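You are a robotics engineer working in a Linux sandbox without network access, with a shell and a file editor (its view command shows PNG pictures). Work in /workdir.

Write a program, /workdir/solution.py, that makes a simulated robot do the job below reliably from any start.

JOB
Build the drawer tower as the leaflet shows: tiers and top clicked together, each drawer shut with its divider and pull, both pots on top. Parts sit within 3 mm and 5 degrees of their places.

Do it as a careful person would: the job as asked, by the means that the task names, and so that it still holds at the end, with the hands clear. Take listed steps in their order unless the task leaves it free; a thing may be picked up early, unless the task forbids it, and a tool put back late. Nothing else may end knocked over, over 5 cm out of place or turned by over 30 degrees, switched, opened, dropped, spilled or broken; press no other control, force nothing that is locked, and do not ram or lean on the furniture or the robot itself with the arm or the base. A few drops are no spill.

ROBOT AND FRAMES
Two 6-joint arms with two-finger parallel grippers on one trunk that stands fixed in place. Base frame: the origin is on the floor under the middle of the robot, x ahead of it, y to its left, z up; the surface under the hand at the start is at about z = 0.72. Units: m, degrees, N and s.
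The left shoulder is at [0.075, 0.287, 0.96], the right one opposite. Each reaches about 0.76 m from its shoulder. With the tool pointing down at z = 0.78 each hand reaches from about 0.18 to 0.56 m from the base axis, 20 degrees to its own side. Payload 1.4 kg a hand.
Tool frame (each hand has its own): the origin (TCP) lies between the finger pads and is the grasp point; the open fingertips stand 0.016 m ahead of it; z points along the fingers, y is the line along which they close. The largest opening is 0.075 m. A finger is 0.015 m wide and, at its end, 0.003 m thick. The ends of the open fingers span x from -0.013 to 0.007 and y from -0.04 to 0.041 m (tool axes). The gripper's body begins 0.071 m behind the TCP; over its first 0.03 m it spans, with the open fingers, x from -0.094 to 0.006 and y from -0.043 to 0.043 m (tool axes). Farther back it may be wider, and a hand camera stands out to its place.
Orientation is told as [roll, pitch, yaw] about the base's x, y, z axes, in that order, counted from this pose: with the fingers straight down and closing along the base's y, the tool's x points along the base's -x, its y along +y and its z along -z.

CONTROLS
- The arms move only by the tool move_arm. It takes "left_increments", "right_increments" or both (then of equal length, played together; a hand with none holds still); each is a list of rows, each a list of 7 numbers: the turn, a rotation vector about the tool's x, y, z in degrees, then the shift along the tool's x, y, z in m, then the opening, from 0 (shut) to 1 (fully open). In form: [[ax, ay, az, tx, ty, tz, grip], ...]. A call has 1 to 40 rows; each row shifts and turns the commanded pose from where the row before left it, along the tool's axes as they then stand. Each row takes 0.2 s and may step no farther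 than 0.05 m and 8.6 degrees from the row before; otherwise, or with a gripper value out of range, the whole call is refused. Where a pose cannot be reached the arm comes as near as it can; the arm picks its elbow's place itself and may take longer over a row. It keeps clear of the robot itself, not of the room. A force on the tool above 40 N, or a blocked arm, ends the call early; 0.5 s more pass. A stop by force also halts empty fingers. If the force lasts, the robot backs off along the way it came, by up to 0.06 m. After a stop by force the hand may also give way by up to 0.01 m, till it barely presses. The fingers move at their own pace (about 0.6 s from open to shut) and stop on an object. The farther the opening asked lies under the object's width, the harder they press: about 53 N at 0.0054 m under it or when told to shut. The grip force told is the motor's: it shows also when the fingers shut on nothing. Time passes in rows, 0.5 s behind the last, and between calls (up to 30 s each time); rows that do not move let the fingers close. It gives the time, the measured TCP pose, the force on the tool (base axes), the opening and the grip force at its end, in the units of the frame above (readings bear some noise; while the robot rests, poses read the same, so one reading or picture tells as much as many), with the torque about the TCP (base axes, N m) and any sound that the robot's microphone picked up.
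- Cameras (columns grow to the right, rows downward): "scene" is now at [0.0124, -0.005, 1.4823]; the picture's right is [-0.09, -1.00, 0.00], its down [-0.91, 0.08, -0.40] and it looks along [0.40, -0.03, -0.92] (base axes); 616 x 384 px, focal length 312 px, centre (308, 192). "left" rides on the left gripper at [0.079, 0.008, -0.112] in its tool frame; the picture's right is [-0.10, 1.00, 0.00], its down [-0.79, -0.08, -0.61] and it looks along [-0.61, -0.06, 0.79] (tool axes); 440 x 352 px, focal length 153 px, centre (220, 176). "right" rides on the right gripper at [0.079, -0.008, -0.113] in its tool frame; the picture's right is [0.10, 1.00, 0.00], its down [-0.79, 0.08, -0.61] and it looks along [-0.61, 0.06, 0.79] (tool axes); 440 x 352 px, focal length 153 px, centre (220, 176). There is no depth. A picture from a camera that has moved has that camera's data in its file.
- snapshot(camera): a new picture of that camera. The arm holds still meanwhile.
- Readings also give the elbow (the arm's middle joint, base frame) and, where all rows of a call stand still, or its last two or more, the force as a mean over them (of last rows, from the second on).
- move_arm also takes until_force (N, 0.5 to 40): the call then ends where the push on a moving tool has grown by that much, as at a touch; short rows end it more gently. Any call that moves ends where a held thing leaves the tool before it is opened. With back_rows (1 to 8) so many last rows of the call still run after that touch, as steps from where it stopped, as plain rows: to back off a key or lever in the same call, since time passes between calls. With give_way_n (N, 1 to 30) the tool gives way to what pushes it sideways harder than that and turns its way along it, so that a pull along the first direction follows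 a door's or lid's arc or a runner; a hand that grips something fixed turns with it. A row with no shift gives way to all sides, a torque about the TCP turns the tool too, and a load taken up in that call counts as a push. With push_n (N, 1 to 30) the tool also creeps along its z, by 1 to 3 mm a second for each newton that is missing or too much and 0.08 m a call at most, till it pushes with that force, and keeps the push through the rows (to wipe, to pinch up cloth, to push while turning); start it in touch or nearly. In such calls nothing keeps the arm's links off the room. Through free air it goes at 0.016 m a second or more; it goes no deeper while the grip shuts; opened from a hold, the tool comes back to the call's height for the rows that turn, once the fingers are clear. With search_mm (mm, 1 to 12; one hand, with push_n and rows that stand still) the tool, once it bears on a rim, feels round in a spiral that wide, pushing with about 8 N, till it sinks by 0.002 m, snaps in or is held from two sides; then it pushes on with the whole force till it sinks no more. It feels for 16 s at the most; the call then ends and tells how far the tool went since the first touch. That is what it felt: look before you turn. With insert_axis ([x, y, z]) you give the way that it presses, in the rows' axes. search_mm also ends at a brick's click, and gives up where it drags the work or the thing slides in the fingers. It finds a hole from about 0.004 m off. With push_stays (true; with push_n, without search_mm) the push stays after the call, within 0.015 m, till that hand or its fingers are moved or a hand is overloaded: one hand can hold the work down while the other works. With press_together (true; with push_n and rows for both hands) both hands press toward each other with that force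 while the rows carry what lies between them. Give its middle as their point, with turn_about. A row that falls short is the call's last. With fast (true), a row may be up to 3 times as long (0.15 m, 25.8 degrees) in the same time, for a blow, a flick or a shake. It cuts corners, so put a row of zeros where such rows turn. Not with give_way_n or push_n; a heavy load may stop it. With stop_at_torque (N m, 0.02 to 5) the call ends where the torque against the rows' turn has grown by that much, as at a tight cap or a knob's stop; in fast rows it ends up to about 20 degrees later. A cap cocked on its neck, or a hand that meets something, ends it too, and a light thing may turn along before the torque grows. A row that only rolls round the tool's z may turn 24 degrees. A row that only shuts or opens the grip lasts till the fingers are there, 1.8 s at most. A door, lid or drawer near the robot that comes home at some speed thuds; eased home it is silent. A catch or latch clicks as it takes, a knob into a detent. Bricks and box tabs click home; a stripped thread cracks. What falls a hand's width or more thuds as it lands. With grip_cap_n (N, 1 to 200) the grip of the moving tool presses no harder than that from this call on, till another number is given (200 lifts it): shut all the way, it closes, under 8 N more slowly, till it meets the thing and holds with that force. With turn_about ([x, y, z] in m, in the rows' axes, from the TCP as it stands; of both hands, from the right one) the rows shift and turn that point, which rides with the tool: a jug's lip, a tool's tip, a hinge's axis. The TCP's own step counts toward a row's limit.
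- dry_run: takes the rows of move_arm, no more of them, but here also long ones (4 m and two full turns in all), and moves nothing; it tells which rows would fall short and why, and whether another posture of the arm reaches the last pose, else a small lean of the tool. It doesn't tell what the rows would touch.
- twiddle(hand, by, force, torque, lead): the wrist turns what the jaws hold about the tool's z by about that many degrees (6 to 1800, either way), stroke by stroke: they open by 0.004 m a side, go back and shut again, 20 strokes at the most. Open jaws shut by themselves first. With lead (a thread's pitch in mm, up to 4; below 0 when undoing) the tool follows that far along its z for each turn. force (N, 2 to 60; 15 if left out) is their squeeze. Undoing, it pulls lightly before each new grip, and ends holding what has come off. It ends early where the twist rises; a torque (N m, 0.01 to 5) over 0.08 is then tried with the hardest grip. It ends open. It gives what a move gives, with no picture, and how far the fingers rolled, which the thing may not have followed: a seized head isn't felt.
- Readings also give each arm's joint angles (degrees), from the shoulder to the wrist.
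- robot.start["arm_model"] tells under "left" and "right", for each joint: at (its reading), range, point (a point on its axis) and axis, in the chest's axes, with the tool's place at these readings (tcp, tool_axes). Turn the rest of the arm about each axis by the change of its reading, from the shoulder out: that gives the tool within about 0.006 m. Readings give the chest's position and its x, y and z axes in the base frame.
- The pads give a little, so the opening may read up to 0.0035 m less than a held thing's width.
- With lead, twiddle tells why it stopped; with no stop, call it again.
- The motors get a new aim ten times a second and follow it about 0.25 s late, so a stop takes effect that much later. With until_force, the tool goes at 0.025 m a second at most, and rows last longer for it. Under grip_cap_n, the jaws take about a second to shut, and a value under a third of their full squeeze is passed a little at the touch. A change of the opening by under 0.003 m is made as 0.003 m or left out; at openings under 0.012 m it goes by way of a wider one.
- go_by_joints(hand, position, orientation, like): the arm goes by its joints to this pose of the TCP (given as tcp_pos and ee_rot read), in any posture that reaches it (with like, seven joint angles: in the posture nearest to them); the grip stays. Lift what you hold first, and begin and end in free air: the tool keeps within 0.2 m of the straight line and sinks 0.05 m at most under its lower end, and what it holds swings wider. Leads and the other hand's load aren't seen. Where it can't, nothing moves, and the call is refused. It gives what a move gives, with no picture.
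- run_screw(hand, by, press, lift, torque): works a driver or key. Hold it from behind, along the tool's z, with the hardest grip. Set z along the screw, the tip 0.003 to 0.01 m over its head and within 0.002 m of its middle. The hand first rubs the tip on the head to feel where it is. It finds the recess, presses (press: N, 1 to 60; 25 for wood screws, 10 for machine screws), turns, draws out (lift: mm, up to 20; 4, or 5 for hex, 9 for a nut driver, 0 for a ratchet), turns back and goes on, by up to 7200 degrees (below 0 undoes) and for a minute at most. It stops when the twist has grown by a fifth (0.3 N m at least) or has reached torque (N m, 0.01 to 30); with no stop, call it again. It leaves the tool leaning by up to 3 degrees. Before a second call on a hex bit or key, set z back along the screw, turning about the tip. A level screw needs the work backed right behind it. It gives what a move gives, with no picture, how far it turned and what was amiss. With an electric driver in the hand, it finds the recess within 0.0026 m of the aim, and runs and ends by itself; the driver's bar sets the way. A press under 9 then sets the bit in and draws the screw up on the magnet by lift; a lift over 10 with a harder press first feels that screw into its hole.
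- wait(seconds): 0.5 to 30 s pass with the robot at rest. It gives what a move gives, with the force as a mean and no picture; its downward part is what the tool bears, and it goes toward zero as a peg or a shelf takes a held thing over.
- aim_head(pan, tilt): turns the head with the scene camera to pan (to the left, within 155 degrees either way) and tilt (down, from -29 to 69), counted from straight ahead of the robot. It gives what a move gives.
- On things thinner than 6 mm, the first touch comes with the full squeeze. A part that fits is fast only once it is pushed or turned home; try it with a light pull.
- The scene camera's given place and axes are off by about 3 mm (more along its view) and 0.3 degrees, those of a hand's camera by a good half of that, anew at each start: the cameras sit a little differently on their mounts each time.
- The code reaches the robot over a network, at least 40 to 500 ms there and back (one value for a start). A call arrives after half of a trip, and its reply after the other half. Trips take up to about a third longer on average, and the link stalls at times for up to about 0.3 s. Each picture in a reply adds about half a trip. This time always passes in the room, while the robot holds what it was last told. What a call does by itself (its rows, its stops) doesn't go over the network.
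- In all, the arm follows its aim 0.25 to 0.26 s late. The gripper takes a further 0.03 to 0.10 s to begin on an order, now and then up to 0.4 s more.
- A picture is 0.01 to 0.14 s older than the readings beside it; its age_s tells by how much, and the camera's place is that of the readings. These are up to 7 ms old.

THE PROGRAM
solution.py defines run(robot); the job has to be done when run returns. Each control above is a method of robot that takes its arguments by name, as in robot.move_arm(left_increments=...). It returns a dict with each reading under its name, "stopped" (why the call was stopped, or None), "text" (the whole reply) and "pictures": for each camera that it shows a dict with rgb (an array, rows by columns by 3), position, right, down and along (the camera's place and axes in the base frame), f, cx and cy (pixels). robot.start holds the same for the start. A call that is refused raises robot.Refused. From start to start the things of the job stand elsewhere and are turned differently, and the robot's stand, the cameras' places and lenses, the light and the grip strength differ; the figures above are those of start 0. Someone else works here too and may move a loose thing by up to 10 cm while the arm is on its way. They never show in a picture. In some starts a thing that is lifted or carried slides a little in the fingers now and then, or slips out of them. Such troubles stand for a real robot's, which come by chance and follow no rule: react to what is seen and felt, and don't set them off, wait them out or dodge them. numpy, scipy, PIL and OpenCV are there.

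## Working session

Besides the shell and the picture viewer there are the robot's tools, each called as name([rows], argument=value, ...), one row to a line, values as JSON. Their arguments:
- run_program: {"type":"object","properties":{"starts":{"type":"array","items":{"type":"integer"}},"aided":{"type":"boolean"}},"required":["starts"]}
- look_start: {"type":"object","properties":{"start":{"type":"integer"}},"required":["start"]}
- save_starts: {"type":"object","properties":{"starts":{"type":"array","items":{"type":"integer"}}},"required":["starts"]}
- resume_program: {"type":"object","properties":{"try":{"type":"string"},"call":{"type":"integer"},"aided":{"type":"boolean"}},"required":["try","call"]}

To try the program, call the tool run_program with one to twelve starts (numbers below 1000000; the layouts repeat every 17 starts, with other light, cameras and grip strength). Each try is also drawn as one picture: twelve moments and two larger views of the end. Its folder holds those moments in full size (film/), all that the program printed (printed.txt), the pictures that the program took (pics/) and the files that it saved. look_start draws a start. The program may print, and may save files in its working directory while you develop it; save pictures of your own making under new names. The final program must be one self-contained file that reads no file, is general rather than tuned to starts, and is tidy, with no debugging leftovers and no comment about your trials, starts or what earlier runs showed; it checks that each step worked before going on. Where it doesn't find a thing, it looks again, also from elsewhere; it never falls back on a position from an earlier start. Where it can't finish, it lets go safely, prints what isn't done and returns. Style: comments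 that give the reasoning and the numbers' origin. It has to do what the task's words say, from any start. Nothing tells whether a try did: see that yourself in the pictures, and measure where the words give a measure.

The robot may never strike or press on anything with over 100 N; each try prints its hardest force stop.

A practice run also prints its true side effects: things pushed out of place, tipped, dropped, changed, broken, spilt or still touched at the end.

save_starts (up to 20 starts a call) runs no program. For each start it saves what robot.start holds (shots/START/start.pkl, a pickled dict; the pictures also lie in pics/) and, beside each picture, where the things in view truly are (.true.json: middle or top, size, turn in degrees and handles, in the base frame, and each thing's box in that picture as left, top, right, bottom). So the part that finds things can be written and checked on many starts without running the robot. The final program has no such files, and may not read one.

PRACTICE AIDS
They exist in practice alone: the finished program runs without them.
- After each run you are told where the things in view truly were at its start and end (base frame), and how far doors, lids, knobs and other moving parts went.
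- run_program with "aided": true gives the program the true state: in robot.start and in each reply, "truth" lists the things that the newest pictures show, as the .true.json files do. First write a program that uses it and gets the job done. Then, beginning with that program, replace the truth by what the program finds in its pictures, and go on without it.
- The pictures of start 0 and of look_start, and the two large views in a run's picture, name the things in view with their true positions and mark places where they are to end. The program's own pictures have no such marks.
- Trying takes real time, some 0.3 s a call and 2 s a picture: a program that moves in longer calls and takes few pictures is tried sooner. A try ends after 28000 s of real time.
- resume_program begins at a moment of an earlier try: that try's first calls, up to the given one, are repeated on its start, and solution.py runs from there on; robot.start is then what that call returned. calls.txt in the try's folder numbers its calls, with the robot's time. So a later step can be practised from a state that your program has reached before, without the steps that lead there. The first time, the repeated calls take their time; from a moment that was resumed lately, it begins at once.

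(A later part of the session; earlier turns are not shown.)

```bash
cd /workdir && cat src/10_geometry.py src/20_shapes.py src/25_belief.py
```

```text
import contextlib
import functools
import itertools
from collections import namedtuple
from types import SimpleNamespace

import cv2
import numpy as np
from scipy.linalg import block_diag
from scipy.spatial import ConvexHull
from scipy.spatial.transform import Rotation

MM = 1e-3
DEG = np.pi / 180


# ---------------------------------------------------------------------------------------------
# Poses are 4 x 4 matrices. A small motion is (shift, turn) in base axes, about the pose's origin.
# ---------------------------------------------------------------------------------------------

def turn(vector):
    return cv2.Rodrigues(np.asarray(vector, float))[0]


def turn_of(matrix):
    return Rotation.from_matrix(matrix).as_rotvec()


def pose(position=(0, 0, 0), axes=None):
    T = np.eye(4)
    T[:3, 3] = position
    if axes is not None:
        T[:3, :3] = axes
    return T


def upright(x, y, z, yaw=0.0):
    return pose((x, y, z), turn((0, 0, yaw)))


def inverse(T):
    return pose(-T[:3, :3].T @ T[:3, 3], T[:3, :3].T)


def moved(T, motion):
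    return pose(T[:3, 3] + motion[:3], turn(motion[3:]) @ T[:3, :3])


def lifted(T, height):
    return pose(T[:3, 3] + (0, 0, height), T[:3, :3])


def motion_to(goal, T):
    return np.r_[goal[:3, 3] - T[:3, 3], turn_of(goal[:3, :3] @ T[:3, :3].T)]


def distances(poses, T):
    return np.linalg.norm(poses[..., :3, 3] - T[:3, 3], axis=-1)


def carry(T, points):
    return points @ T[:3, :3].T + T[:3, 3]


def yaw_of(T):
    return np.arctan2(T[1, 0] - T[0, 1], T[0, 0] + T[1, 1])


def tilt_of(T):
    return np.arccos(np.clip(T[2, 2], -1, 1))


def wrapped(angle):
    return (angle + np.pi) % (2 * np.pi) - np.pi


def unit(v):
    return v / np.maximum(np.linalg.norm(v, axis=-1, keepdims=True), 1e-12)


def squared_up(matrix):
    """The rotation nearest to a matrix of rounded readings."""
    U, _, V = np.linalg.svd(matrix)
    return U @ V


def skew(v):
    return np.array([[0, -v[2], v[1]], [v[2], 0, -v[0]], [-v[1], v[0], 0]])


def lever(offset):
    """Turns a small motion about one origin into the same motion about an origin that far away."""
    matrix = np.eye(6)
    matrix[:3, 3:] = -skew(offset)
    return matrix


def spread(mm, degrees):
    """Standard deviations along and about three axes."""
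    return np.r_[np.ones(3) * mm * MM, np.ones(3) * degrees * DEG]


def turned_about(point, vector):
    R = turn(vector)
    return pose(point - R @ point, R)


# ---------------------------------------------------------------------------------------------
# Shapes, in mm. A part's origin is the middle of its underside, its front is -y. The sizes were
# measured on close-up pictures of the parts from several sides.
# ---------------------------------------------------------------------------------------------

def box(x0, x1, y0, y1, z0, z1):
    return np.array(list(itertools.product((x0, x1), (y0, y1), (z0, z1))), float)


def both_sides(*boxes):
    return list(boxes) + [(-b[1], -b[0]) + b[2:] for b in boxes]


def square_frame(x, y, inner, outer, z0, z1):
    return [(x - outer, x - inner, y - outer, y + outer, z0, z1), (x + inner, x + outer, y - outer, y + outer, z0, z1),
            (x - inner, x + inner, y - outer, y - inner, z0, z1), (x - inner, x + inner, y + inner, y + outer, z0, z1)]


def circle(radius, z, count, x=0.0, y=0.0):
    angles = np.arange(count) * 2 * np.pi / count
    return np.c_[x + radius * np.cos(angles), y + radius * np.sin(angles), np.full(count, z)]


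class Solid:
    """A union of convex lumps, each given by its corners: hides what is behind it, and collides."""

    def __init__(self, lumps):
        self.lumps = [np.asarray(lump, float) * MM for lump in lumps]
        faces = [np.unique(ConvexHull(lump).equations.round(7), axis=0) for lump in self.lumps]
        most = max(map(len, faces))
        self.planes = np.array([np.resize(f, (most, 4)) for f in faces])
        corners = np.vstack(self.lumps)
        self.low, self.high = corners.min(0), corners.max(0)
        self.middle = (self.low + self.high) / 2
        self.radius = np.linalg.norm(corners - self.middle, axis=1).max()

    def distance(self, points):
        """How far each point lies outside (never more than the true distance)."""
        return (self.planes[..., :3] @ points.T + self.planes[..., 3:]).max(1).min(0)

    def hit(self, origin, rays):
        """For unit rays: how far the first face is (inf for a miss), and its normal."""
        normals = self.planes[..., :3]
        height = normals @ origin + self.planes[..., 3]
        slope = normals @ rays.T
        with np.errstate(divide='ignore', invalid='ignore'):
            depth = -height[..., None] / slope
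        entering = np.where(slope < 0, depth, -np.inf)
        near = entering.max(1)
        near[(near > np.where(slope >= 0, depth, np.inf).min(1)) | (near < 0)] = np.inf
        lump, index = near.argmin(0), np.arange(len(rays))
        return near[lump, index], normals[lump, entering[lump, :, index].argmax(1)]

    def skin(self, spacing):
        """Points along the lumps' edges and across their faces."""
        points = []
        for lump in self.lumps:
            for face in ConvexHull(lump).simplices:
                for a, b in itertools.combinations(lump[face], 2):
                    points.append(np.linspace(a, b, int(np.linalg.norm(b - a) / spacing) + 2))
        points = np.vstack(points)
        return points[np.unique((points / spacing * 1.5).round(), axis=0, return_index=True)[1]]


class Shape(Solid):
    """A solid with points along its outer edges, each with the normals of the two faces that meet
    there and the radius to which the edge is rounded. Turned by its period, it is the same again."""

    def __init__(self, boxes, spacing, rounding=0.0, rims=(), lumps=(), posts=(), period=360):
        super().__init__([box(*b[:6]) for b in boxes] + list(lumps))
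        edges = []
        limits = np.array([b[:6] for b in boxes], float).reshape(-1, 3, 2)
        for b, axis, i, j in itertools.product(range(len(boxes)), range(3), (0, 1), (0, 1)):
            u, v = [k for k in range(3) if k != axis]
            first, second = np.eye(3)[u] * (2 * i - 1), np.eye(3)[v] * (2 * j - 1)
            low, high = limits[b, axis]
            count = max(1, int((high - low) / spacing))
            points = np.zeros((count, 3))
            points[:, axis] = low + (high - low) * (np.arange(count) + 0.5) / count
            points[:, u], points[:, v] = limits[b, u, i], limits[b, v, j]
            # An edge of one box is an edge of the whole only where no other box adjoins it.
            for offset in (first - second, second - first, first + second):
                probe = (points + 0.05 * offset)[:, None]
                points = points[~((probe > limits[..., 0]) & (probe < limits[..., 1])).all(2).any(1)]
            radius = boxes[b][6] if len(boxes[b]) > 6 else rounding
            edges += [np.r_[p, first, second, radius] for p in points]
        for x, y, z, radius, outward, up in rims:
            for d in circle(1, 0, int(2 * np.pi * radius / spacing)):
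                edges.append(np.r_[d * radius + (x, y, z), d * outward, 0, 0, up, rounding])
        # A cylinder's outline is that of a square post with its four edges rounded all the way.
        for radius, height in posts:
            for a, b, z in itertools.product((-1, 1), (-1, 1), np.arange(spacing, height - 1, spacing)):
                edges.append(np.r_[a * radius, b * radius, z, a, 0, 0, 0, b, 0, radius])
        edges = np.array(edges)
        self.points, self.rounding = edges[:, :3] * MM, edges[:, 9] * MM
        self.first, self.second = edges[:, 3:6], edges[:, 6:9]
        self.outline, self.period = self.skin(8 * MM), period * DEG


TIER = Shape(both_sides((43, 52, -62, 62, 6.7, 44)) + [(-52, 52, -62, 62, 0, 6.7), (-43, 43, 57.5, 62, 6.7, 44)], 3, 0.3,
             lumps=[box(x - 2, x + 2, y - 2, y + 2, 44, 50) for x in (-47.5, 47.5) for y in (-45, 55)])
DRAWER = Shape(both_sides((39.4, 42.4, -59.4, 59.4, 4, 35), (11, 39.4, -59.4, -56.4, 4, 35),
                          (35.4, 39.4, 7, 10, 4, 32), (35.4, 39.4, 14, 17, 4, 32))
               + [(-42.4, 42.4, -59.4, 59.4, 0, 4), (-39.4, 39.4, 56.4, 59.4, 4, 35), (-11, 11, -59.4, -56.4, 4, 15.5)],
               3, 0.3)
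TRAY = Shape(both_sides((49, 52, -62, 62, 9, 21)) + square_frame(20, -28, 20.6, 22.8, 9, 15)
             + [(-52, 52, -62, 62, 0, 9), (-49, 49, -62, -59, 9, 21), (-49, 49, 59, 62, 9, 21)], 3, 0.3,
             rims=[(-20, 28, 15, 22.7, -1, 1), (-20, 28, 15, 24.9, 1, 1)])
PULL = Shape([(-8, 8, -12, 2, 0, 18.5, 1.5), (-15, 15, 2, 5, 0, 19.5), (-10.5, 10.5, 5, 9, 0, 19.5),
              (-15, 15, 9, 12, 0, 19.5)], 1.3, 0.7)
DIVIDER = Shape([(-39, 39, -1.5, 1.5, 0, 30)], 1.5, 0.3, period=180)
POT = Shape(square_frame(0, 0, 17, 20, 3, 34) + [(-20, 20, -20, 20, 0, 3)], 2, 0.3, period=90)
CUP = Shape([], 2, 0.3, rims=[(0, 0, 60, 22, 1, 1), (0, 0, 60, 19, -1, 1), (0, 0, 0, 22, 1, -1)], posts=[(22, 60)],
            lumps=[np.vstack([circle(22, 0, 16), circle(22, 60, 16)])], period=1)
HOLDER = Shape([(-30, 30, -7, -2, 0, 9), (-30, 30, 2, 7, 0, 9)], 3)


def finger_slice(z, back, thickness):
    return [(x, y, z) for x in (back, 7) for y in (0, thickness)]


# The gripper in its tool frame: a finger (its pad at y = 0) is a blade that widens and thickens
# toward its root. Behind the fingers come their slide, the motor, and the camera on its stalk.
FINGER_SLICES = [finger_slice(16, -8.5, 3), finger_slice(-12, -33, 8.5), finger_slice(-40, -60, 19),
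                 finger_slice(-50, -94, 23), finger_slice(-71, -94, 23)]
FINGERS = {side: Solid([np.array(a + b) * (1, side, 1) for a, b in zip(FINGER_SLICES, FINGER_SLICES[1:])])
           for side in (-1, 1)}
PALM = Solid([box(-94, 7, -43, 43, -101, -63), box(-80, -8, -36, 36, -215, -101)])
STALK = Solid([box(64, 100, -24, 24, -135, -98), box(-8, 70, -12, 12, -150, -115)])
# The plate that carries both arms, in the base frame.
PLATE = Solid([box(-70, 160, -415, 415, 782, 850)])
# Where the leaflet may be, counted from the middle of the board with x toward its far edge.
LEAFLET = Solid([[(x + lean, y, z) for x in (205, 400) for y in (-260, 260) for lean, z in ((0, 0), (70, 300))]])


# ---------------------------------------------------------------------------------------------
# The belief: a Kalman filter over the poses of all parts and the errors of arms and cameras.
# ---------------------------------------------------------------------------------------------

class Belief:
    """One vector with one covariance, so that a picture of one thing corrects all that is tied to it."""

    def __init__(self):
        self.values, self.covariance, self.frames = np.zeros(0), np.zeros((0, 0)), []

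    def enrol(self, frame, deviations):
        slot = len(self.values) + np.arange(len(deviations))
        self.values = np.r_[self.values, np.zeros(len(slot))]
        self.covariance = block_diag(self.covariance, np.diag(deviations ** 2))
        self.frames.append(frame)
        return slot

    def set(self, values):
        self.values = values
        for frame in sorted(self.frames, key=Frame.depth):
            frame.refresh()

    def snapshot(self):
        return self.values, self.covariance.copy(), [(frame.anchor, frame.carrier) for frame in self.frames]

    def restore(self, snapshot):
        values, covariance, anchors = snapshot
        self.covariance = covariance.copy()
        for frame, (anchor, carrier) in zip(self.frames, anchors):
            frame.anchor, frame.carrier = anchor, carrier
        self.set(values)

    def mix(self, slot, rows, noise):
        """The errors in a slot become these combinations of all errors, plus fresh noise."""
        self.covariance[slot] = rows @ self.covariance
        self.covariance[:, slot] = self.covariance @ rows.T
        self.covariance[slot, slot] += noise ** 2


class Frame:
    """An estimated pose that rides on a carrier (None for the base). Its errors are counted along
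    and about its own axes; its jacobian tells how it moves with each value of the belief."""

    def __init__(self, belief, anchor, deviations, carrier=None):
        self.belief, self.anchor, self.carrier = belief, anchor, carrier
        self.slot = belief.enrol(self, deviations)

    def depth(self):
        return self.carrier.depth() + 1 if self.carrier else 0

    def rides_on(self, other):
        return self.carrier is other or (self.carrier is not None and self.carrier.rides_on(other))

    def refresh(self):
        error = self.belief.values[self.slot]
        self.local = self.anchor @ pose(error[:3], turn(error[3:]))
        self.pose = self.carrier.pose @ self.local if self.carrier else self.local
        self.jacobian = self.share_of(self.carrier)
        self.jacobian[:3, self.slot[:3]] = self.jacobian[3:, self.slot[3:]] = self.pose[:3, :3]

    def share_of(self, other):
        if other is None:
            return np.zeros((6, len(self.belief.values)))
        return lever(self.pose[:3, 3] - other.pose[:3, 3]) @ other.jacobian

    def against(self, other):
        """The jacobian of this frame's motion as seen from the other."""
        return self.jacobian - self.share_of(other)

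    def put(self, T, deviations, carrier=None, remembered=0.0):
        """Sets the frame at pose T on a carrier. Along the axes marked in remembered, T derives from
        the estimate so far and inherits its errors."""
        rows = np.kron(np.eye(2), T[:3, :3].T) @ self.against(carrier)
        self.belief.mix(self.slot, rows * (np.ones(6) * remembered)[:, None], deviations)
        self.anchor, self.carrier = inverse(carrier.pose) @ T if carrier else T, carrier
        values = self.belief.values.copy()
        values[self.slot] = 0
        self.belief.set(values)

    def loosen(self, deviations):
        self.belief.covariance[self.slot, self.slot] += deviations ** 2

    def doubt(self, other):
        """The standard deviations of its motion as seen from the other frame, in base axes."""
        rows = self.against(other)
        return np.sqrt(np.einsum('ij,ij->i', rows @ self.belief.covariance, rows))


class Thing(Frame):
    """A part of the kit, or a fixed thing that is only in the way."""

    def __init__(self, belief, name, shape, colour):
        super().__init__(belief, np.eye(4), np.zeros(6))
        self.name, self.shape, self.colour = name, shape, colour
        self.found = self.examined = self.built = self.home = False
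        self.tries = 0  # at pushing it home

    @property
    def solid(self):
        return self.shape, self.pose, self.colour

    def body(self):
        """The part on which it rests in the end, if it has been built in; else itself."""
        return self.carrier.body() if isinstance(self.carrier, Thing) else self

    def forget(self):
        self.found = self.examined = False
        self.put(self.pose, np.zeros(6))

    def turn_nearest_to(self, T):
        """Of the poses that look the same, takes the one nearest to T."""
        angle = self.shape.period * np.round(yaw_of(inverse(self.pose) @ T) / self.shape.period)
        self.put(self.pose @ upright(0, 0, 0, angle), np.zeros(6), self.carrier, remembered=1)
```

```bash
cd /workdir && cat src/30_vision.py
```

```text
# ---------------------------------------------------------------------------------------------
# Vision: the edges of the known shapes are laid over the edges in the pictures.
# ---------------------------------------------------------------------------------------------

# Each colour as (ln red/green, ln blue/green), which shading leaves alone.
COLOURS = {'board': (-0.21, 0.23), 'purple': (0.13, 0.51), 'pink': (0.51, 0.28), 'teal': (-0.75, -0.04),
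           'yellow': (0.14, -1.02), 'blue': (-0.62, 0.56), 'orange': (0.66, -0.88), 'green': (-1.05, -0.96),
           'grey': (-0.02, 0.00), 'wood': (0.20, -0.38)}
EDGE_NOISE = 0.5  # px; several times the grain's effect, as neighbouring points share their errors
EDGE_SLACK = 0.45 * MM  # how far a true edge may lie from the drawn one; it counts from close by
SHAPE_NOISE = spread(0.15, 0.1)  # no picture tells a pose better than the shapes are known
SIZE_NOISE = 0.6 * MM  # of a shape's apparent radius, which is all that tells its distance


def sigmoid(x):
    return 1 / (1 + np.exp(-np.clip(x, -30, 30)))


def lookup(image, pixels, method=cv2.INTER_LINEAR):
    shape = pixels.shape[:-1]
    pixels = pixels.reshape(-1, shape[-1], 2).astype(np.float32)
    values = cv2.remap(image, pixels, None, method, borderMode=cv2.BORDER_REPLICATE)
    return values.reshape(shape + image.shape[2:])


def camera_pose(picture):
    return pose(picture['position'], squared_up(np.array([picture['right'], picture['down'], picture['along']]).T))


class View:
    """A picture, with the frame of its camera and the share of each colour in each pixel."""

    def __init__(self, picture, frame):
        self.rgb, self.frame = np.asarray(picture['rgb'], np.float32), frame
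        self.f, self.centre = picture['f'], np.array([picture['cx'], picture['cy']]) - 0.5
        self.smooth = cv2.GaussianBlur(self.rgb, (0, 0), 0.7)
        self.slopes = [cv2.Sobel(self.smooth, -1, *order) / 8 for order in ((1, 0), (0, 1))]
        logs = np.log(self.smooth + 4)
        self.chroma = np.dstack([logs[..., 0] - logs[..., 1], logs[..., 2] - logs[..., 1]])

    def light_on(self, board_pixels):
        """The colour cast and the exposure, from pixels of which most show the board; None if too few do."""
        columns, rows = board_pixels.astype(int).T
        casts, levels, cast = self.chroma[rows, columns] - COLOURS['board'], self.smooth[rows, columns, 1], 0
        for width in (0.22, 0.12, 0.08):
            near = np.linalg.norm(casts - cast, axis=1) < width
            if near.sum() < 25:
                return None
            cast = np.median(casts[near], 0).astype(np.float32)
        return cast, np.median(levels[near])

    def sort_colours(self, cast, level):
        chroma = self.chroma - cast
        # Gloss bleaches a colour, so it may lie anywhere on a stretch of its line from grey.
        odds = {}
        for name, colour in COLOURS.items():
            colour = np.float32(colour)
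            least, most = (1, 1) if name in ('grey', 'wood') else (0.8, 1.2) if name == 'board' else (0.65, 2)
            along = np.clip(chroma @ colour / (colour @ colour), least, most)
            miss = ((chroma - along[..., None] * colour) ** 2).sum(2)
            odds[name] = 1 / (miss + 0.004) ** 3
        total = sum(odds.values())
        self.share = {name: value / total for name, value in odds.items()}
        self.share['grey'] *= sigmoid((self.smooth[..., 1] / level - 0.7) * 12)  # the gripper is grey too, but dark

    @property
    def eye(self):
        return self.frame.pose[:3, 3]

    def local(self, points):
        return (points - self.eye) @ self.frame.pose[:3, :3]

    def project(self, points):
        local = self.local(points)
        return local[..., :2] / np.maximum(local[..., 2:], 1e-3) * self.f + self.centre

    def rays(self, pixels):
        return unit(np.c_[(pixels - self.centre) / self.f, np.ones(len(pixels))]) @ self.frame.pose[:3, :3].T

    def on_level(self, pixels, z):
        rays = self.rays(pixels)
        return self.eye + rays * (z - self.eye[2]) / np.minimum(rays[:, 2:], -1e-3)

    def pixel_size(self, point):
        return np.linalg.norm(point - self.eye) / self.f

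    def inside(self, pixels, border=4):
        return ((pixels > border) & (pixels < np.array(self.rgb.shape[1::-1]) - 1 - border)).all(-1)

    def first_hits(self, pixels, solids):
        """Per pixel: the depth, the index among solids and the normal of the nearest surface."""
        rays = self.rays(pixels)
        depth, owner, normal = np.full(len(rays), np.inf), np.full(len(rays), -1), np.zeros((len(rays), 3))
        for index, (solid, T, _) in enumerate(solids):
            offset = carry(T, solid.middle) - self.eye
            near = np.flatnonzero(offset @ offset - (rays @ offset).clip(0) ** 2 < solid.radius ** 2)
            if len(near):
                d, n = solid.hit(carry(inverse(T), self.eye), rays[near] @ T[:3, :3])
                closer = d < depth[near]
                near = near[closer]
                depth[near], owner[near], normal[near] = d[closer], index, n[closer] @ T[:3, :3].T
        return depth, owner, normal


class Edges:
    """The edge points that a view should show of a thing at pose T, among other solids."""

    def __init__(self, view, thing, T, others, most=None):
        self.view, self.thing, self.own = view, thing, view.share[thing.colour]
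        shape = thing.shape
        chosen = slice(None, None, max(1, len(shape.points) // most) if most else 1)
        first, second, radius = shape.first[chosen], shape.second[chosen], shape.rounding[chosen, None]
        axis = shape.points[chosen] - radius * (first + second)
        sight = unit(carry(inverse(T), view.eye) - axis)
        a, b = (first * sight).sum(1, keepdims=True), (second * sight).sum(1, keepdims=True)
        # With one face turned away the edge is an outline, which touches the rounding at a tangent;
        # with both in sight it is a crease, seen at the rounding's middle.
        outline = a * b < 0
        outward = unit(np.where(outline, np.abs(b) * first + np.abs(a) * second, first + second))
        self.points, self.tangents, self.outline = axis + radius * outward, np.cross(first, second), outline[:, 0]
        pixels, self.normals, stretch = self.drawn(T)
        side = ((view.project(carry(T, self.points + 1e-4 * outward)) - pixels) * self.normals).sum(1)
        self.tangents[side < 0] *= -1  # so that each normal in the picture points away from the thing
        self.normals[side < 0] *= -1
        local = view.local(carry(T, self.points))
        reach = np.linalg.norm(local, axis=1)
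        keep = (np.maximum(a, b)[:, 0] > 0.02) & (self.outline | (radius[:, 0] < 1 * MM))
        keep &= view.inside(pixels) & (local[:, 2] > 0.02) & (stretch * reach / view.f > 0.3)
        self.slack = np.hypot(1, EDGE_SLACK * view.f / np.maximum(local[:, 2], 0.02))  # the unit of misses, in px
        self.select(keep)
        pixels, reach = pixels[keep], reach[keep]

        solids = [(shape, T, thing.colour)] + others
        probes = pixels[None] + np.array([-2.0, -0.8, 0.8, 2.0, 0.0])[:, None, None] * self.normals
        depth, owner, normal = view.first_hits(probes.reshape(-1, 2), solids)
        depth, owner, normal = depth.reshape(5, -1), owner.reshape(5, -1), normal.reshape(5, -1, 3)
        same = np.array([colour == thing.colour for _, _, colour in solids] + [False])[owner]
        self.border = self.outline & same[1] & ~same[2] & ~same[3]
        self.alone = np.all([(owner[i] == owner[i + 1]) & (np.linalg.norm(normal[i] - normal[i + 1], axis=1) < 0.6)
                             for i in (0, 2)], 0)
        # What stands in front may lie a little elsewhere than believed, so keep off its borders.
        self.select((depth[4] > reach - 2.5 * MM) & ~((owner > 0) & (depth < reach - 3 * MM)).any(0))

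    def __len__(self):
        return len(self.points)

    def select(self, keep):
        for name in ('points', 'tangents', 'normals', 'outline', 'slack', 'border', 'alone'):
            if hasattr(self, name):
                setattr(self, name, getattr(self, name)[keep])

    def drawn(self, T):
        """Where the points fall in the picture, the edges' normals there, and px per m along them."""
        pixels = self.view.project(carry(T, self.points))
        along = self.view.project(carry(T, self.points + 1e-4 * self.tangents)) - pixels
        return pixels, unit(along)[:, ::-1] * (1, -1), np.linalg.norm(along, axis=1) / 1e-4

    def scores(self, T, shifts):
        """How well the picture bears out pose T with each of many shifts, from 0 to about 1."""
        if len(self) < 4:
            return np.zeros(len(shifts))
        pixels = self.view.project(carry(T, self.points)[:, None] + shifts)
        normals = self.drawn(T)[1][:, None]
        slope = sum(lookup(s, pixels) * normals[..., k, None] for k, s in enumerate(self.view.slopes))
        strength = np.minimum(np.linalg.norm(slope, axis=2) / 8, 1)
        within = lookup(self.own, pixels - 1.5 * normals)
        contrast = (within - lookup(self.own, pixels + 1.5 * normals))[self.border].sum(0) / max(self.border.sum(), 10)
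        return 0.6 * contrast + 0.5 * (strength * within).mean(0)

    def measure(self, reach):
        """Finds each point's edge within reach, as the steepest step in colour."""
        pixels, self.normals, _ = self.drawn(self.thing.pose)
        offsets = np.arange(-reach - 0.75, reach + 0.76, 0.25)
        across = self.normals * self.slack[:, None]
        line = pixels[:, None] + offsets[:, None] * across[:, None]
        along = (self.normals[:, ::-1] * (-1, 1))[:, None]
        profile = sum(lookup(self.view.rgb, line + k * along, cv2.INTER_CUBIC) for k in (-1, 0, 1)) / 3
        steep = np.linalg.norm(profile[:, 4:] - profile[:, :-4], axis=2)
        offsets, line = offsets[3:-3], line[:, 3:-3]
        before, peak, after = steep[:, :-2], steep[:, 1:-1], steep[:, 2:]
        step = 1.5 * self.normals[:, None]
        within, without = lookup(self.own, line - step), lookup(self.own, line + step)
        fitting = np.where(self.border[:, None], within * (1.25 - without), np.maximum(within, without)) + 0.02
        merit = (peak > before) * (peak >= after) * np.minimum(peak, 30) * fitting
        merit *= np.exp(-1.2 * (offsets / reach) ** 2)
        best = np.arange(len(pixels)), merit.argmax(1)
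        a, b, c = before[best], peak[best], after[best]
        offset = offsets[best[1]] + 0.125 * (a - c) / np.minimum(a - 2 * b + c, -1e-6)
        self.found = pixels + offset[:, None] * across
        self.weights = (merit[best] > 0) * np.clip((b - 5) / 15, 0, 1) * np.minimum(2 * fitting[best], 1)
        # A thin wall's edges could be taken for each other, so wide searches use the borders alone.
        self.weights *= np.where(self.border, 1, 0.4 if reach < 2 else 0.03) * np.where(self.alone, 1, 0.4)

    def misses(self):
        """The points' misses, and their change with a motion of the thing against the camera."""
        view, T = self.view, self.thing.pose
        world = carry(T, self.points)
        local, normals = view.local(world), self.normals / self.slack[:, None]
        pull = np.c_[normals, -(normals * local[:, :2]).sum(1) / local[:, 2]] * view.f / local[:, 2:]
        pull = pull @ view.frame.pose[:3, :3].T
        return ((view.project(world) - self.found) * normals).sum(1), np.c_[pull, np.cross(world - T[:3, 3], pull)]

    def hits(self):
        return (np.abs(self.misses()[0]) < 0.9) & (self.weights > 0.04)

    def support(self):
        """The share of the border points that lie on an edge of the right colour."""
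        return self.hits()[self.border].sum() / max(self.border.sum(), 1)

    def inner_support(self):
        """The same for all points but those on a thin wall's inner edges, which blur into each other."""
        chosen = self.border | self.alone
        return self.hits()[chosen].sum() / max(chosen.sum(), 1)

    def evidence(self):
        """For comparing poses: points on an edge count for a pose, the others against it."""
        return (self.hits() * (1.5 - np.abs(self.misses()[0])) - 0.5).sum()


def search(view, things, others, pivot, radius, turns):
    """Tries the things together at a grid of shifts in the pivot's xy plane and at turns about its z.
    Returns (score, transform) of the best shift for each turn, the best first."""
    pitch = 1.5 * view.pixel_size(pivot[:3, 3])
    axis = np.arange(-int(radius / pitch), int(radius / pitch) + 1) * pitch
    shifts = np.array([(x, y, 0) for x in axis for y in axis if np.hypot(x, y) <= radius]) @ pivot[:3, :3].T
    results, drawn_at = [], np.inf
    for angle in turns:
        spin = turned_about(pivot[:3, 3], angle * pivot[:3, 2])
        poses = [spin @ thing.pose for thing in things]
        if abs(angle - drawn_at) > 9 * DEG:
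            solids = [(thing.shape, T, thing.colour) for thing, T in zip(things, poses)]
            sets = [Edges(view, thing, poses[i], solids[:i] + solids[i + 1:] + others, 300)
                    for i, thing in enumerate(things)]
            drawn_at = angle
        scores = sum(edges.scores(T, shifts) * len(edges) for edges, T in zip(sets, poses))
        scores = scores / max(1, sum(map(len, sets)))
        results.append((scores.max(), pose(shifts[scores.argmax()]) @ spin))
    return sorted(results, key=lambda result: -result[0])


def fit(view, things, solids_besides, guesses=None, reaches=(3, 2, 1.5, 1)):
    """Updates the belief so that the things' drawn edges lie on the seen ones. A guess is a transform
    that a search found for a thing; it only sets where the fit starts. Returns each thing's Edges."""
    belief = view.frame.belief
    prior, covariance = belief.values, belief.covariance

    def update(terms):
        H, g = np.zeros_like(covariance), np.zeros_like(prior)
        for thing, stiffness, slope in terms:
            rows = thing.against(view.frame)
            H += rows.T @ stiffness @ rows
            g += rows.T @ slope
        system = np.eye(len(prior)) + covariance @ H
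        belief.set(prior + np.linalg.solve(system, covariance @ (H @ (belief.values - prior) - g)))
        return system

    if guesses:
        stiffness = np.diag(spread(1, 1) ** -2)
        update([(thing, stiffness, -stiffness @ motion_to(guess @ thing.pose, thing.pose))
                for thing, guess in guesses.items()])
    for stage, reach in enumerate(reaches):
        if stage in (0, len(reaches) - 2):
            sets = [Edges(view, thing, thing.pose, solids_besides([thing])) for thing in things]
            sets = [edges for edges in sets if len(edges)]
        for edges in sets:
            edges.measure(reach)
        for softness in (0.6, 0.3, 0.25):
            terms = []
            for edges in sets:
                miss, rows = edges.misses()
                weighted = rows.T * edges.weights / (1 + (miss / (softness * reach)) ** 2) / EDGE_NOISE ** 2
                depth = np.r_[edges.thing.pose[:3, 3] - view.eye, 0, 0, 0] * SIZE_NOISE / edges.thing.shape.radius
                damping = np.linalg.inv(np.eye(6) + weighted @ rows @ (np.diag(SHAPE_NOISE ** 2) + np.outer(depth, depth)))
                terms.append((edges.thing, damping @ weighted @ rows, damping @ weighted @ miss))
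            system = update(terms)
    posterior = np.linalg.solve(system, covariance)
    belief.covariance = (posterior + posterior.T) / 2
    return {edges.thing: edges for edges in sets}
```

```bash
cd /workdir && cat src/40_arm.py
```

```text
# ---------------------------------------------------------------------------------------------
# The arms. "Angles" are those of the links, which differ from what the motors read.
# ---------------------------------------------------------------------------------------------

JOINTS = [0, 1, 3, 4, 5, 6]  # of the seven readings, the third belongs to no joint
FINGERS_DOWN = np.diag([-1.0, 1.0, -1.0])
FULL_OPENING = 0.075
# Measured in free air: how far friction keeps each motor behind its aim, the play between motor and
# link to either side (only the unloaded first joint shows it), the trunk's lean, and how far each
# joint gives per metre that the gripper's weight has of leverage on it.
LAG = np.array([0.16, 0.33, 0.25, 0.2, 0.22, 0.25]) * DEG
PLAY = np.array([0.13, 0, 0, 0, 0, 0]) * DEG
LEAN = np.array([0, -1.1 * DEG, 0])
SAG = np.array([0, 0.7, 1.5, 5, 10, 10]) * DEG
STIFFNESS = np.array([75, 75, 75, 11.5, 11.5, 11.5])  # N m a radian, from pressing on the board
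GRIPPER_WEIGHT_AT = np.array([-0.03, 0, -0.11])
UNEXPLAINED = np.array([0.07, 0.04, 0.06, 0.1, 0.1, 0.15]) * DEG  # what that model leaves, anew after a move
# The gripper as the robot sees it when it keeps clear of itself; this and trunk_gaps are fitted to dry_run.
KEPT_OFF = Solid([box(-89, 7, -65, 65, -130, -41), box(-45, 8, -48, 48, -41, 16), box(0, 93, -19, 19, -139, -109)]).skin(0.02)


def trunk_gaps(tools):
    """How far each tool pose is from where the robot stops short of its plate or of an arm's foot."""
    x, y, z = (KEPT_OFF @ tools[:, :3, :3].swapaxes(1, 2) + tools[:, None, :3, 3]).T
    plate = np.max([x - 0.16, np.abs(y) - 0.435, 0.782 - z, z - 0.863], 0)
    foot = np.maximum(np.hypot(x - 0.06, np.abs(y) - 0.3) - 0.062, 0.8 - z)
    return np.minimum(plate, foot).min(0)


class Chain:
    """The arm's kinematics, for many sets of angles at once."""

    def __init__(self, start, side):
        model = start['arm_model'][side]
        chest = pose(start['chest position'], np.array(start['chest axes']).T)
        self.zero, self.limits = np.radians(model['at'])[JOINTS], np.radians(model['range'])[JOINTS]
        self.points = carry(chest, np.array(model['point'])[JOINTS])
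        self.axes = unit(np.array(model['axis'])[JOINTS] @ chest[:3, :3].T)
        self.tool = chest @ pose(model['tcp'], squared_up(np.array(model['tool_axes']).T))
        self.twists = np.array([np.r_[np.c_[skew(axis), np.cross(point, axis)], [np.zeros(4)]]
                                for axis, point in zip(self.axes, self.points)])

    def forward(self, angles):
        """The tool's poses, and their motion with each joint."""
        change = (angles - self.zero)[..., None, None]
        steps = np.eye(4) + np.sin(change) * self.twists + (1 - np.cos(change)) * (self.twists @ self.twists)
        for joint in range(1, 6):
            steps[..., joint, :, :] = steps[..., joint - 1, :, :] @ steps[..., joint, :, :]
        T = steps[..., 5, :, :] @ self.tool
        axes = (steps[..., :3, :3] @ self.axes[:, :, None])[..., 0]
        points = (steps[..., :3, :3] @ self.points[:, :, None])[..., 0] + steps[..., :3, 3]
        return T, np.concatenate([np.cross(axes, T[..., None, :3, 3] - points), axes], -1).swapaxes(-1, -2)

    def usual_angles(self, goals):
        """A start for solve: elbow up, the wrist straight, turned and rolled toward the goals."""
        wrist = goals[:, :3, 3] - 0.15 * goals[:, :3, 2] - self.points[0]
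        home = self.tool[:3, 3] - self.points[0]
        angles = np.tile(np.radians([0, 30, 85, 60, 90, 0]), (len(goals), 1))
        angles[:, 0] = self.zero[0] + self.axes[0, 2] * (np.arctan2(wrist[:, 1], wrist[:, 0]) - np.arctan2(*home[1::-1]))
        T, jacobian = self.forward(angles)
        left = T[:, :3, :3].swapaxes(1, 2) @ goals[:, :3, :3]
        sense = (jacobian[:, 3:, 5] * T[:, :3, 2]).sum(1)
        angles[:, 5] = sense * np.arctan2(left[:, 1, 0] - left[:, 0, 1], left[:, 0, 0] + left[:, 1, 1])
        return angles

    def solve(self, goals, near=None):
        """The angles for each goal, and whether they meet it."""
        angles = self.usual_angles(goals) if near is None else np.ones((len(goals), 1)) * near
        unsolved = np.arange(len(goals))
        for _ in range(16):
            T, jacobian = self.forward(angles[unsolved])
            miss = np.c_[goals[unsolved, :3, 3] - T[:, :3, 3], turn_of(goals[unsolved, :3, :3] @ T[:, :3, :3].swapaxes(1, 2))]
            across = jacobian.swapaxes(1, 2)
            step = np.linalg.solve(across @ jacobian + 1e-5 * np.eye(6), across @ miss[..., None])[..., 0]
            angles[unsolved] += step / np.maximum(np.abs(step).max(1, keepdims=True) / 0.5, 1)
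            unsolved = unsolved[np.abs(miss).max(1) > 3e-5]
            if not len(unsolved):
                break
        angles[:, 5] = wrapped(angles[:, 5])
        return angles, ~np.isin(np.arange(len(goals)), unsolved)


class Hand(Frame):
    """Where the tool truly is. Its values: each joint's offset, sag and passing error, and the shift and
    turn of the arm's foot. The deviations are those that pictures of the parts showed between arms."""

    def __init__(self, belief, chain, motors):
        deviations = np.r_[np.array([0.3, 1, 1, 3, 3, 3]) * DEG, np.array([0, 1.5, 2.5, 2, 3, 3]) * DEG, UNEXPLAINED,
                           spread((8, 5, 4), (0.4, 0.3, 0.3))]
        super().__init__(belief, np.eye(4), deviations)
        self.chain, self.motors, self.play = chain, motors, np.zeros(6)
        self.barred = []  # tool poses at which the robot stopped short of itself

    def leverage(self, angles):
        T, jacobian = self.chain.forward(angles)
        arm = (T[..., :3, :3] @ GRIPPER_WEIGHT_AT)[..., None]
        return jacobian[..., 4, :] * arm[..., 0, :] - jacobian[..., 3, :] * arm[..., 1, :] - jacobian[..., 2, :]

    def misreading(self, angles):
        """By how much the links' angles exceed the motors', play aside."""
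        offset, sag, passing, _ = self.belief.values[self.slot].reshape(4, 6)
        return offset + passing + (SAG + sag) * self.leverage(angles)

    def refresh(self):
        error, foot = self.belief.values[self.slot[18:]], self.chain.points[0]
        self.foot = pose(error[:3]) @ turned_about(foot, LEAN + error[3:])
        self.angles = self.motors + self.play + self.misreading(self.motors)
        T, jacobian = self.chain.forward(self.angles)
        self.pose = self.foot @ T
        self.jacobian = self.share_of(None)
        self.jacobian[:, self.slot] = np.c_[jacobian, jacobian * self.leverage(self.motors), jacobian, lever(T[:3, 3] - foot)]

    def advance(self, track):
        """Takes note of the motors' angles in the order in which they were passed."""
        travel = 0.0
        for motors in track:
            self.play = np.clip(self.play - (motors - self.motors), -PLAY, PLAY)
            travel += np.abs(motors - self.motors).max()
            self.motors = motors
        kept, slot = np.exp(-travel / (8 * DEG)), self.slot[12:18]
        self.belief.mix(slot, kept * np.eye(len(self.belief.values))[slot], np.sqrt(1 - kept ** 2) * UNEXPLAINED)
        values = self.belief.values.copy()
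        values[slot] *= kept
        self.belief.set(values)

    def unsettle(self):
        self.loosen(np.r_[np.zeros(12), 4 * UNEXPLAINED, np.zeros(6)])

    def poses(self, angles):
        return self.foot @ self.chain.forward(angles)[0]

    def solve(self, goals, near=None):
        """The angles for each goal, and how far the motors then stay inside their ranges (-1 out of reach)."""
        angles, met = self.chain.solve(inverse(self.foot) @ np.asarray(goals), near)
        motors, limits = angles - self.misreading(angles), self.chain.limits
        return angles, np.where(met, np.minimum(motors - limits[:, 0], limits[:, 1] - motors).min(1), -1)

    def trunk_room(self, angles):
        """The gaps to the trunk, up to 5 cm; less near poses where it has proved to be closer."""
        tools, room = self.chain.forward(angles - self.misreading(angles))[0], np.full(len(angles), 0.05)
        near = tools[:, 0, 3] < 0.36
        room[near] = np.minimum(trunk_gaps(tools[near]), 0.05)
        for T in self.barred:
            apart = distances(tools, T) + 0.08 * np.linalg.norm(tools[:, :3, :3] - T[:3, :3], axis=(1, 2))
            room -= np.clip(trunk_gaps(T[None]) + 4 * MM, 4 * MM, 0.06) * np.clip(2 - apart / 0.04, 0, 1)
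        return room


class Arm:
    """Moves one arm through given link angles, making up for friction and play."""

    def __init__(self, robot, belief, side):
        self.robot, self.side, self.reply = robot, side, robot.start
        self.chain = Chain(robot.start, side)
        self.hand = Hand(belief, self.chain, self.read_motors())
        self.mount = inverse(self.read_pose()) @ camera_pose(robot.start['pictures'][side])
        self.camera = Frame(belief, self.mount, spread((1.7, 1.7, 2.2), 0.2), self.hand)
        self.held, self.opening = None, FULL_OPENING
        # The aim is what the motors were last told, heading the way each last went (-1 to 1), and
        # droop what lies between aim and motors besides friction, as from a load.
        self.aim, self.heading, self.droop = self.hand.motors, np.zeros(6), np.zeros(6)
        self.in_step, self.snaps = True, 0
        self.bound_for, self.shunned = None, []  # the angles of its last errand, and of those that came to grief

    def reading(self, name):
        return self.reply[self.side + '_' + name]

    def read_pose(self):
        R = Rotation.from_euler('xyz', self.reading('ee_rot'), degrees=True).as_matrix()
        return pose(self.reading('tcp_pos'), R @ FINGERS_DOWN)

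    def read_motors(self):
        """The pose reads finer than the joint angles do, so these are worked out from it."""
        return self.chain.solve(self.read_pose()[None], np.radians(self.reading('joint angles'))[JOINTS])[0][0]

    def note(self, reply, track=()):
        self.reply = reply
        self.snaps += 'snap' in str(reply.get('heard'))
        self.hand.advance([*track, self.read_motors()])

    def solids(self):
        T, half = self.hand.pose, self.reading('gripper_width') / 2
        return [(PALM, T, None), (STALK, T, None)] + [(FINGERS[s], T @ pose((0, s * half, 0)), None) for s in (-1, 1)]

    def picture(self):
        reply = self.robot.snapshot(camera=self.side)
        picture = reply['pictures'][self.side]
        self.snaps += 'snap' in str(reply.get('heard'))
        tool = camera_pose(picture) @ inverse(self.mount)
        self.hand.advance(self.chain.solve(tool[None], self.hand.motors)[0])
        return picture

    def aims_for(self, path, pace, extra):
        """The motors' aims for a path, cut into rows; also the heading at its end."""
        angles, heading, aims = self.hand.angles, self.heading, [self.aim]
        for target, more in zip(path, extra):
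            heading = np.clip(heading + (target - angles) / (0.04 * DEG), -1, 1)
            aim = target - self.hand.misreading(target) + (PLAY + LAG) * heading + self.droop + more
            speeds = np.einsum('kij,j->ki', self.chain.forward(np.linspace(aims[-1], aim, 12))[1], aim - aims[-1])
            shift, turning = np.linalg.norm(speeds.reshape(-1, 2, 3), axis=2).max(0)
            count = int(max(shift / pace, max(turning, np.abs(aim - aims[-1]).max()) / (7.5 * DEG))) + 1
            aims += list(np.linspace(aims[-1], aim, count + 1)[1:])
            angles = target
        return aims[1:], heading

    def increments(self, aims):
        poses = self.chain.forward(np.array([self.aim, *aims]))[0]
        steps = [inverse(a) @ b for a, b in zip(poses, poses[1:])]
        return [np.r_[np.degrees(turn_of(T[:3, :3])), T[:3, 3], self.opening / FULL_OPENING].tolist() for T in steps]

    def follow(self, path, pace=0.04, free=True, extra=None, **options):
        """Goes through a list of angles, pace metres a row at most. Tells whether all rows ran."""
        aims, heading = self.aims_for(path, pace, np.zeros((len(path), 6)) if extra is None else extra)
        for first in range(0, len(aims), 40):
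            part = slice(first, first + 40)
            reply = self.robot.move_arm(**{self.side + '_increments': self.increments(aims[part])}, **options)
            if reply['stopped'] or 'out of reach' in reply['text']:
                self.note(reply)
                if "robot's body" in reply['text']:
                    self.hand.barred.append(self.read_pose())
                self.lose_step()
                return False
            self.note(reply, aims[part][:-2] if free else ())
            self.aim = aims[part][-1]
        self.heading = heading
        if free:
            behind = self.aim - self.hand.motors - LAG * heading - self.droop
            if (np.abs(self.chain.forward(self.aim)[1] @ behind) > spread(25, 5)).any():  # far more than friction explains
                self.lose_step()
                return False
            self.droop += 0.5 * np.clip(behind, -DEG, DEG)
        return True

    def give(self, angles, force, point):
        """How far the joints give when the tool presses down with a force at a point. Aiming that much
        beyond the contact presses straight, where aiming lower would bend the soft wrist aside."""
        T, jacobian = self.chain.forward(angles)
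        push = np.array([0, 0, -force])
        return jacobian.T @ np.r_[push, np.cross(point - (self.hand.foot @ T)[:3, 3], push)] / STIFFNESS

    def lose_step(self):
        """After a stop the commanded pose is known only roughly: about where the arm is."""
        self.aim, self.heading, self.droop, self.in_step = self.hand.motors, np.zeros(6), np.zeros(6), False

    def regain_step(self):
        """In free air: go_by_joints takes an absolute pose, which makes the commanded one known again."""
        if not self.in_step:
            self.aim = self.hand.motors
            T = self.chain.forward(self.aim)[0]
            angles = Rotation.from_matrix(T[:3, :3] @ FINGERS_DOWN).as_euler('xyz', degrees=True)
            with contextlib.suppress(self.robot.Refused):  # as at a joint's limit; it is tried again before the next way
                self.note(self.robot.go_by_joints(hand=self.side, position=T[:3, 3].tolist(), orientation=angles.tolist(),
                                                  like=self.reading('joint angles')))
                self.in_step = True
            self.heading, self.droop = np.zeros(6), np.zeros(6)

    def line(self, *goals, spacing=0.01):
        """The angles for straight lines through these tool poses; None if out of reach."""
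        poses = [self.hand.pose]
        for goal in goals:
            start = poses[-1]
            motion = motion_to(goal, start)
            count = int(max(np.linalg.norm(motion[:3]) / spacing, np.linalg.norm(motion[3:]) / (4 * DEG))) + 1
            poses += [moved(start, motion * (i + 1) / count) for i in range(count)]
        angles, margin = self.hand.solve(poses[1:], self.hand.angles)
        return list(angles) if margin.min() > 0 else None

    def grip(self, opening, **options):
        self.opening = opening
        rows = [[0, 0, 0, 0, 0, 0, opening / FULL_OPENING]]
        self.note(self.robot.move_arm(**{self.side + '_increments': rows}, **options))
        return self.reading('gripper_width')
```

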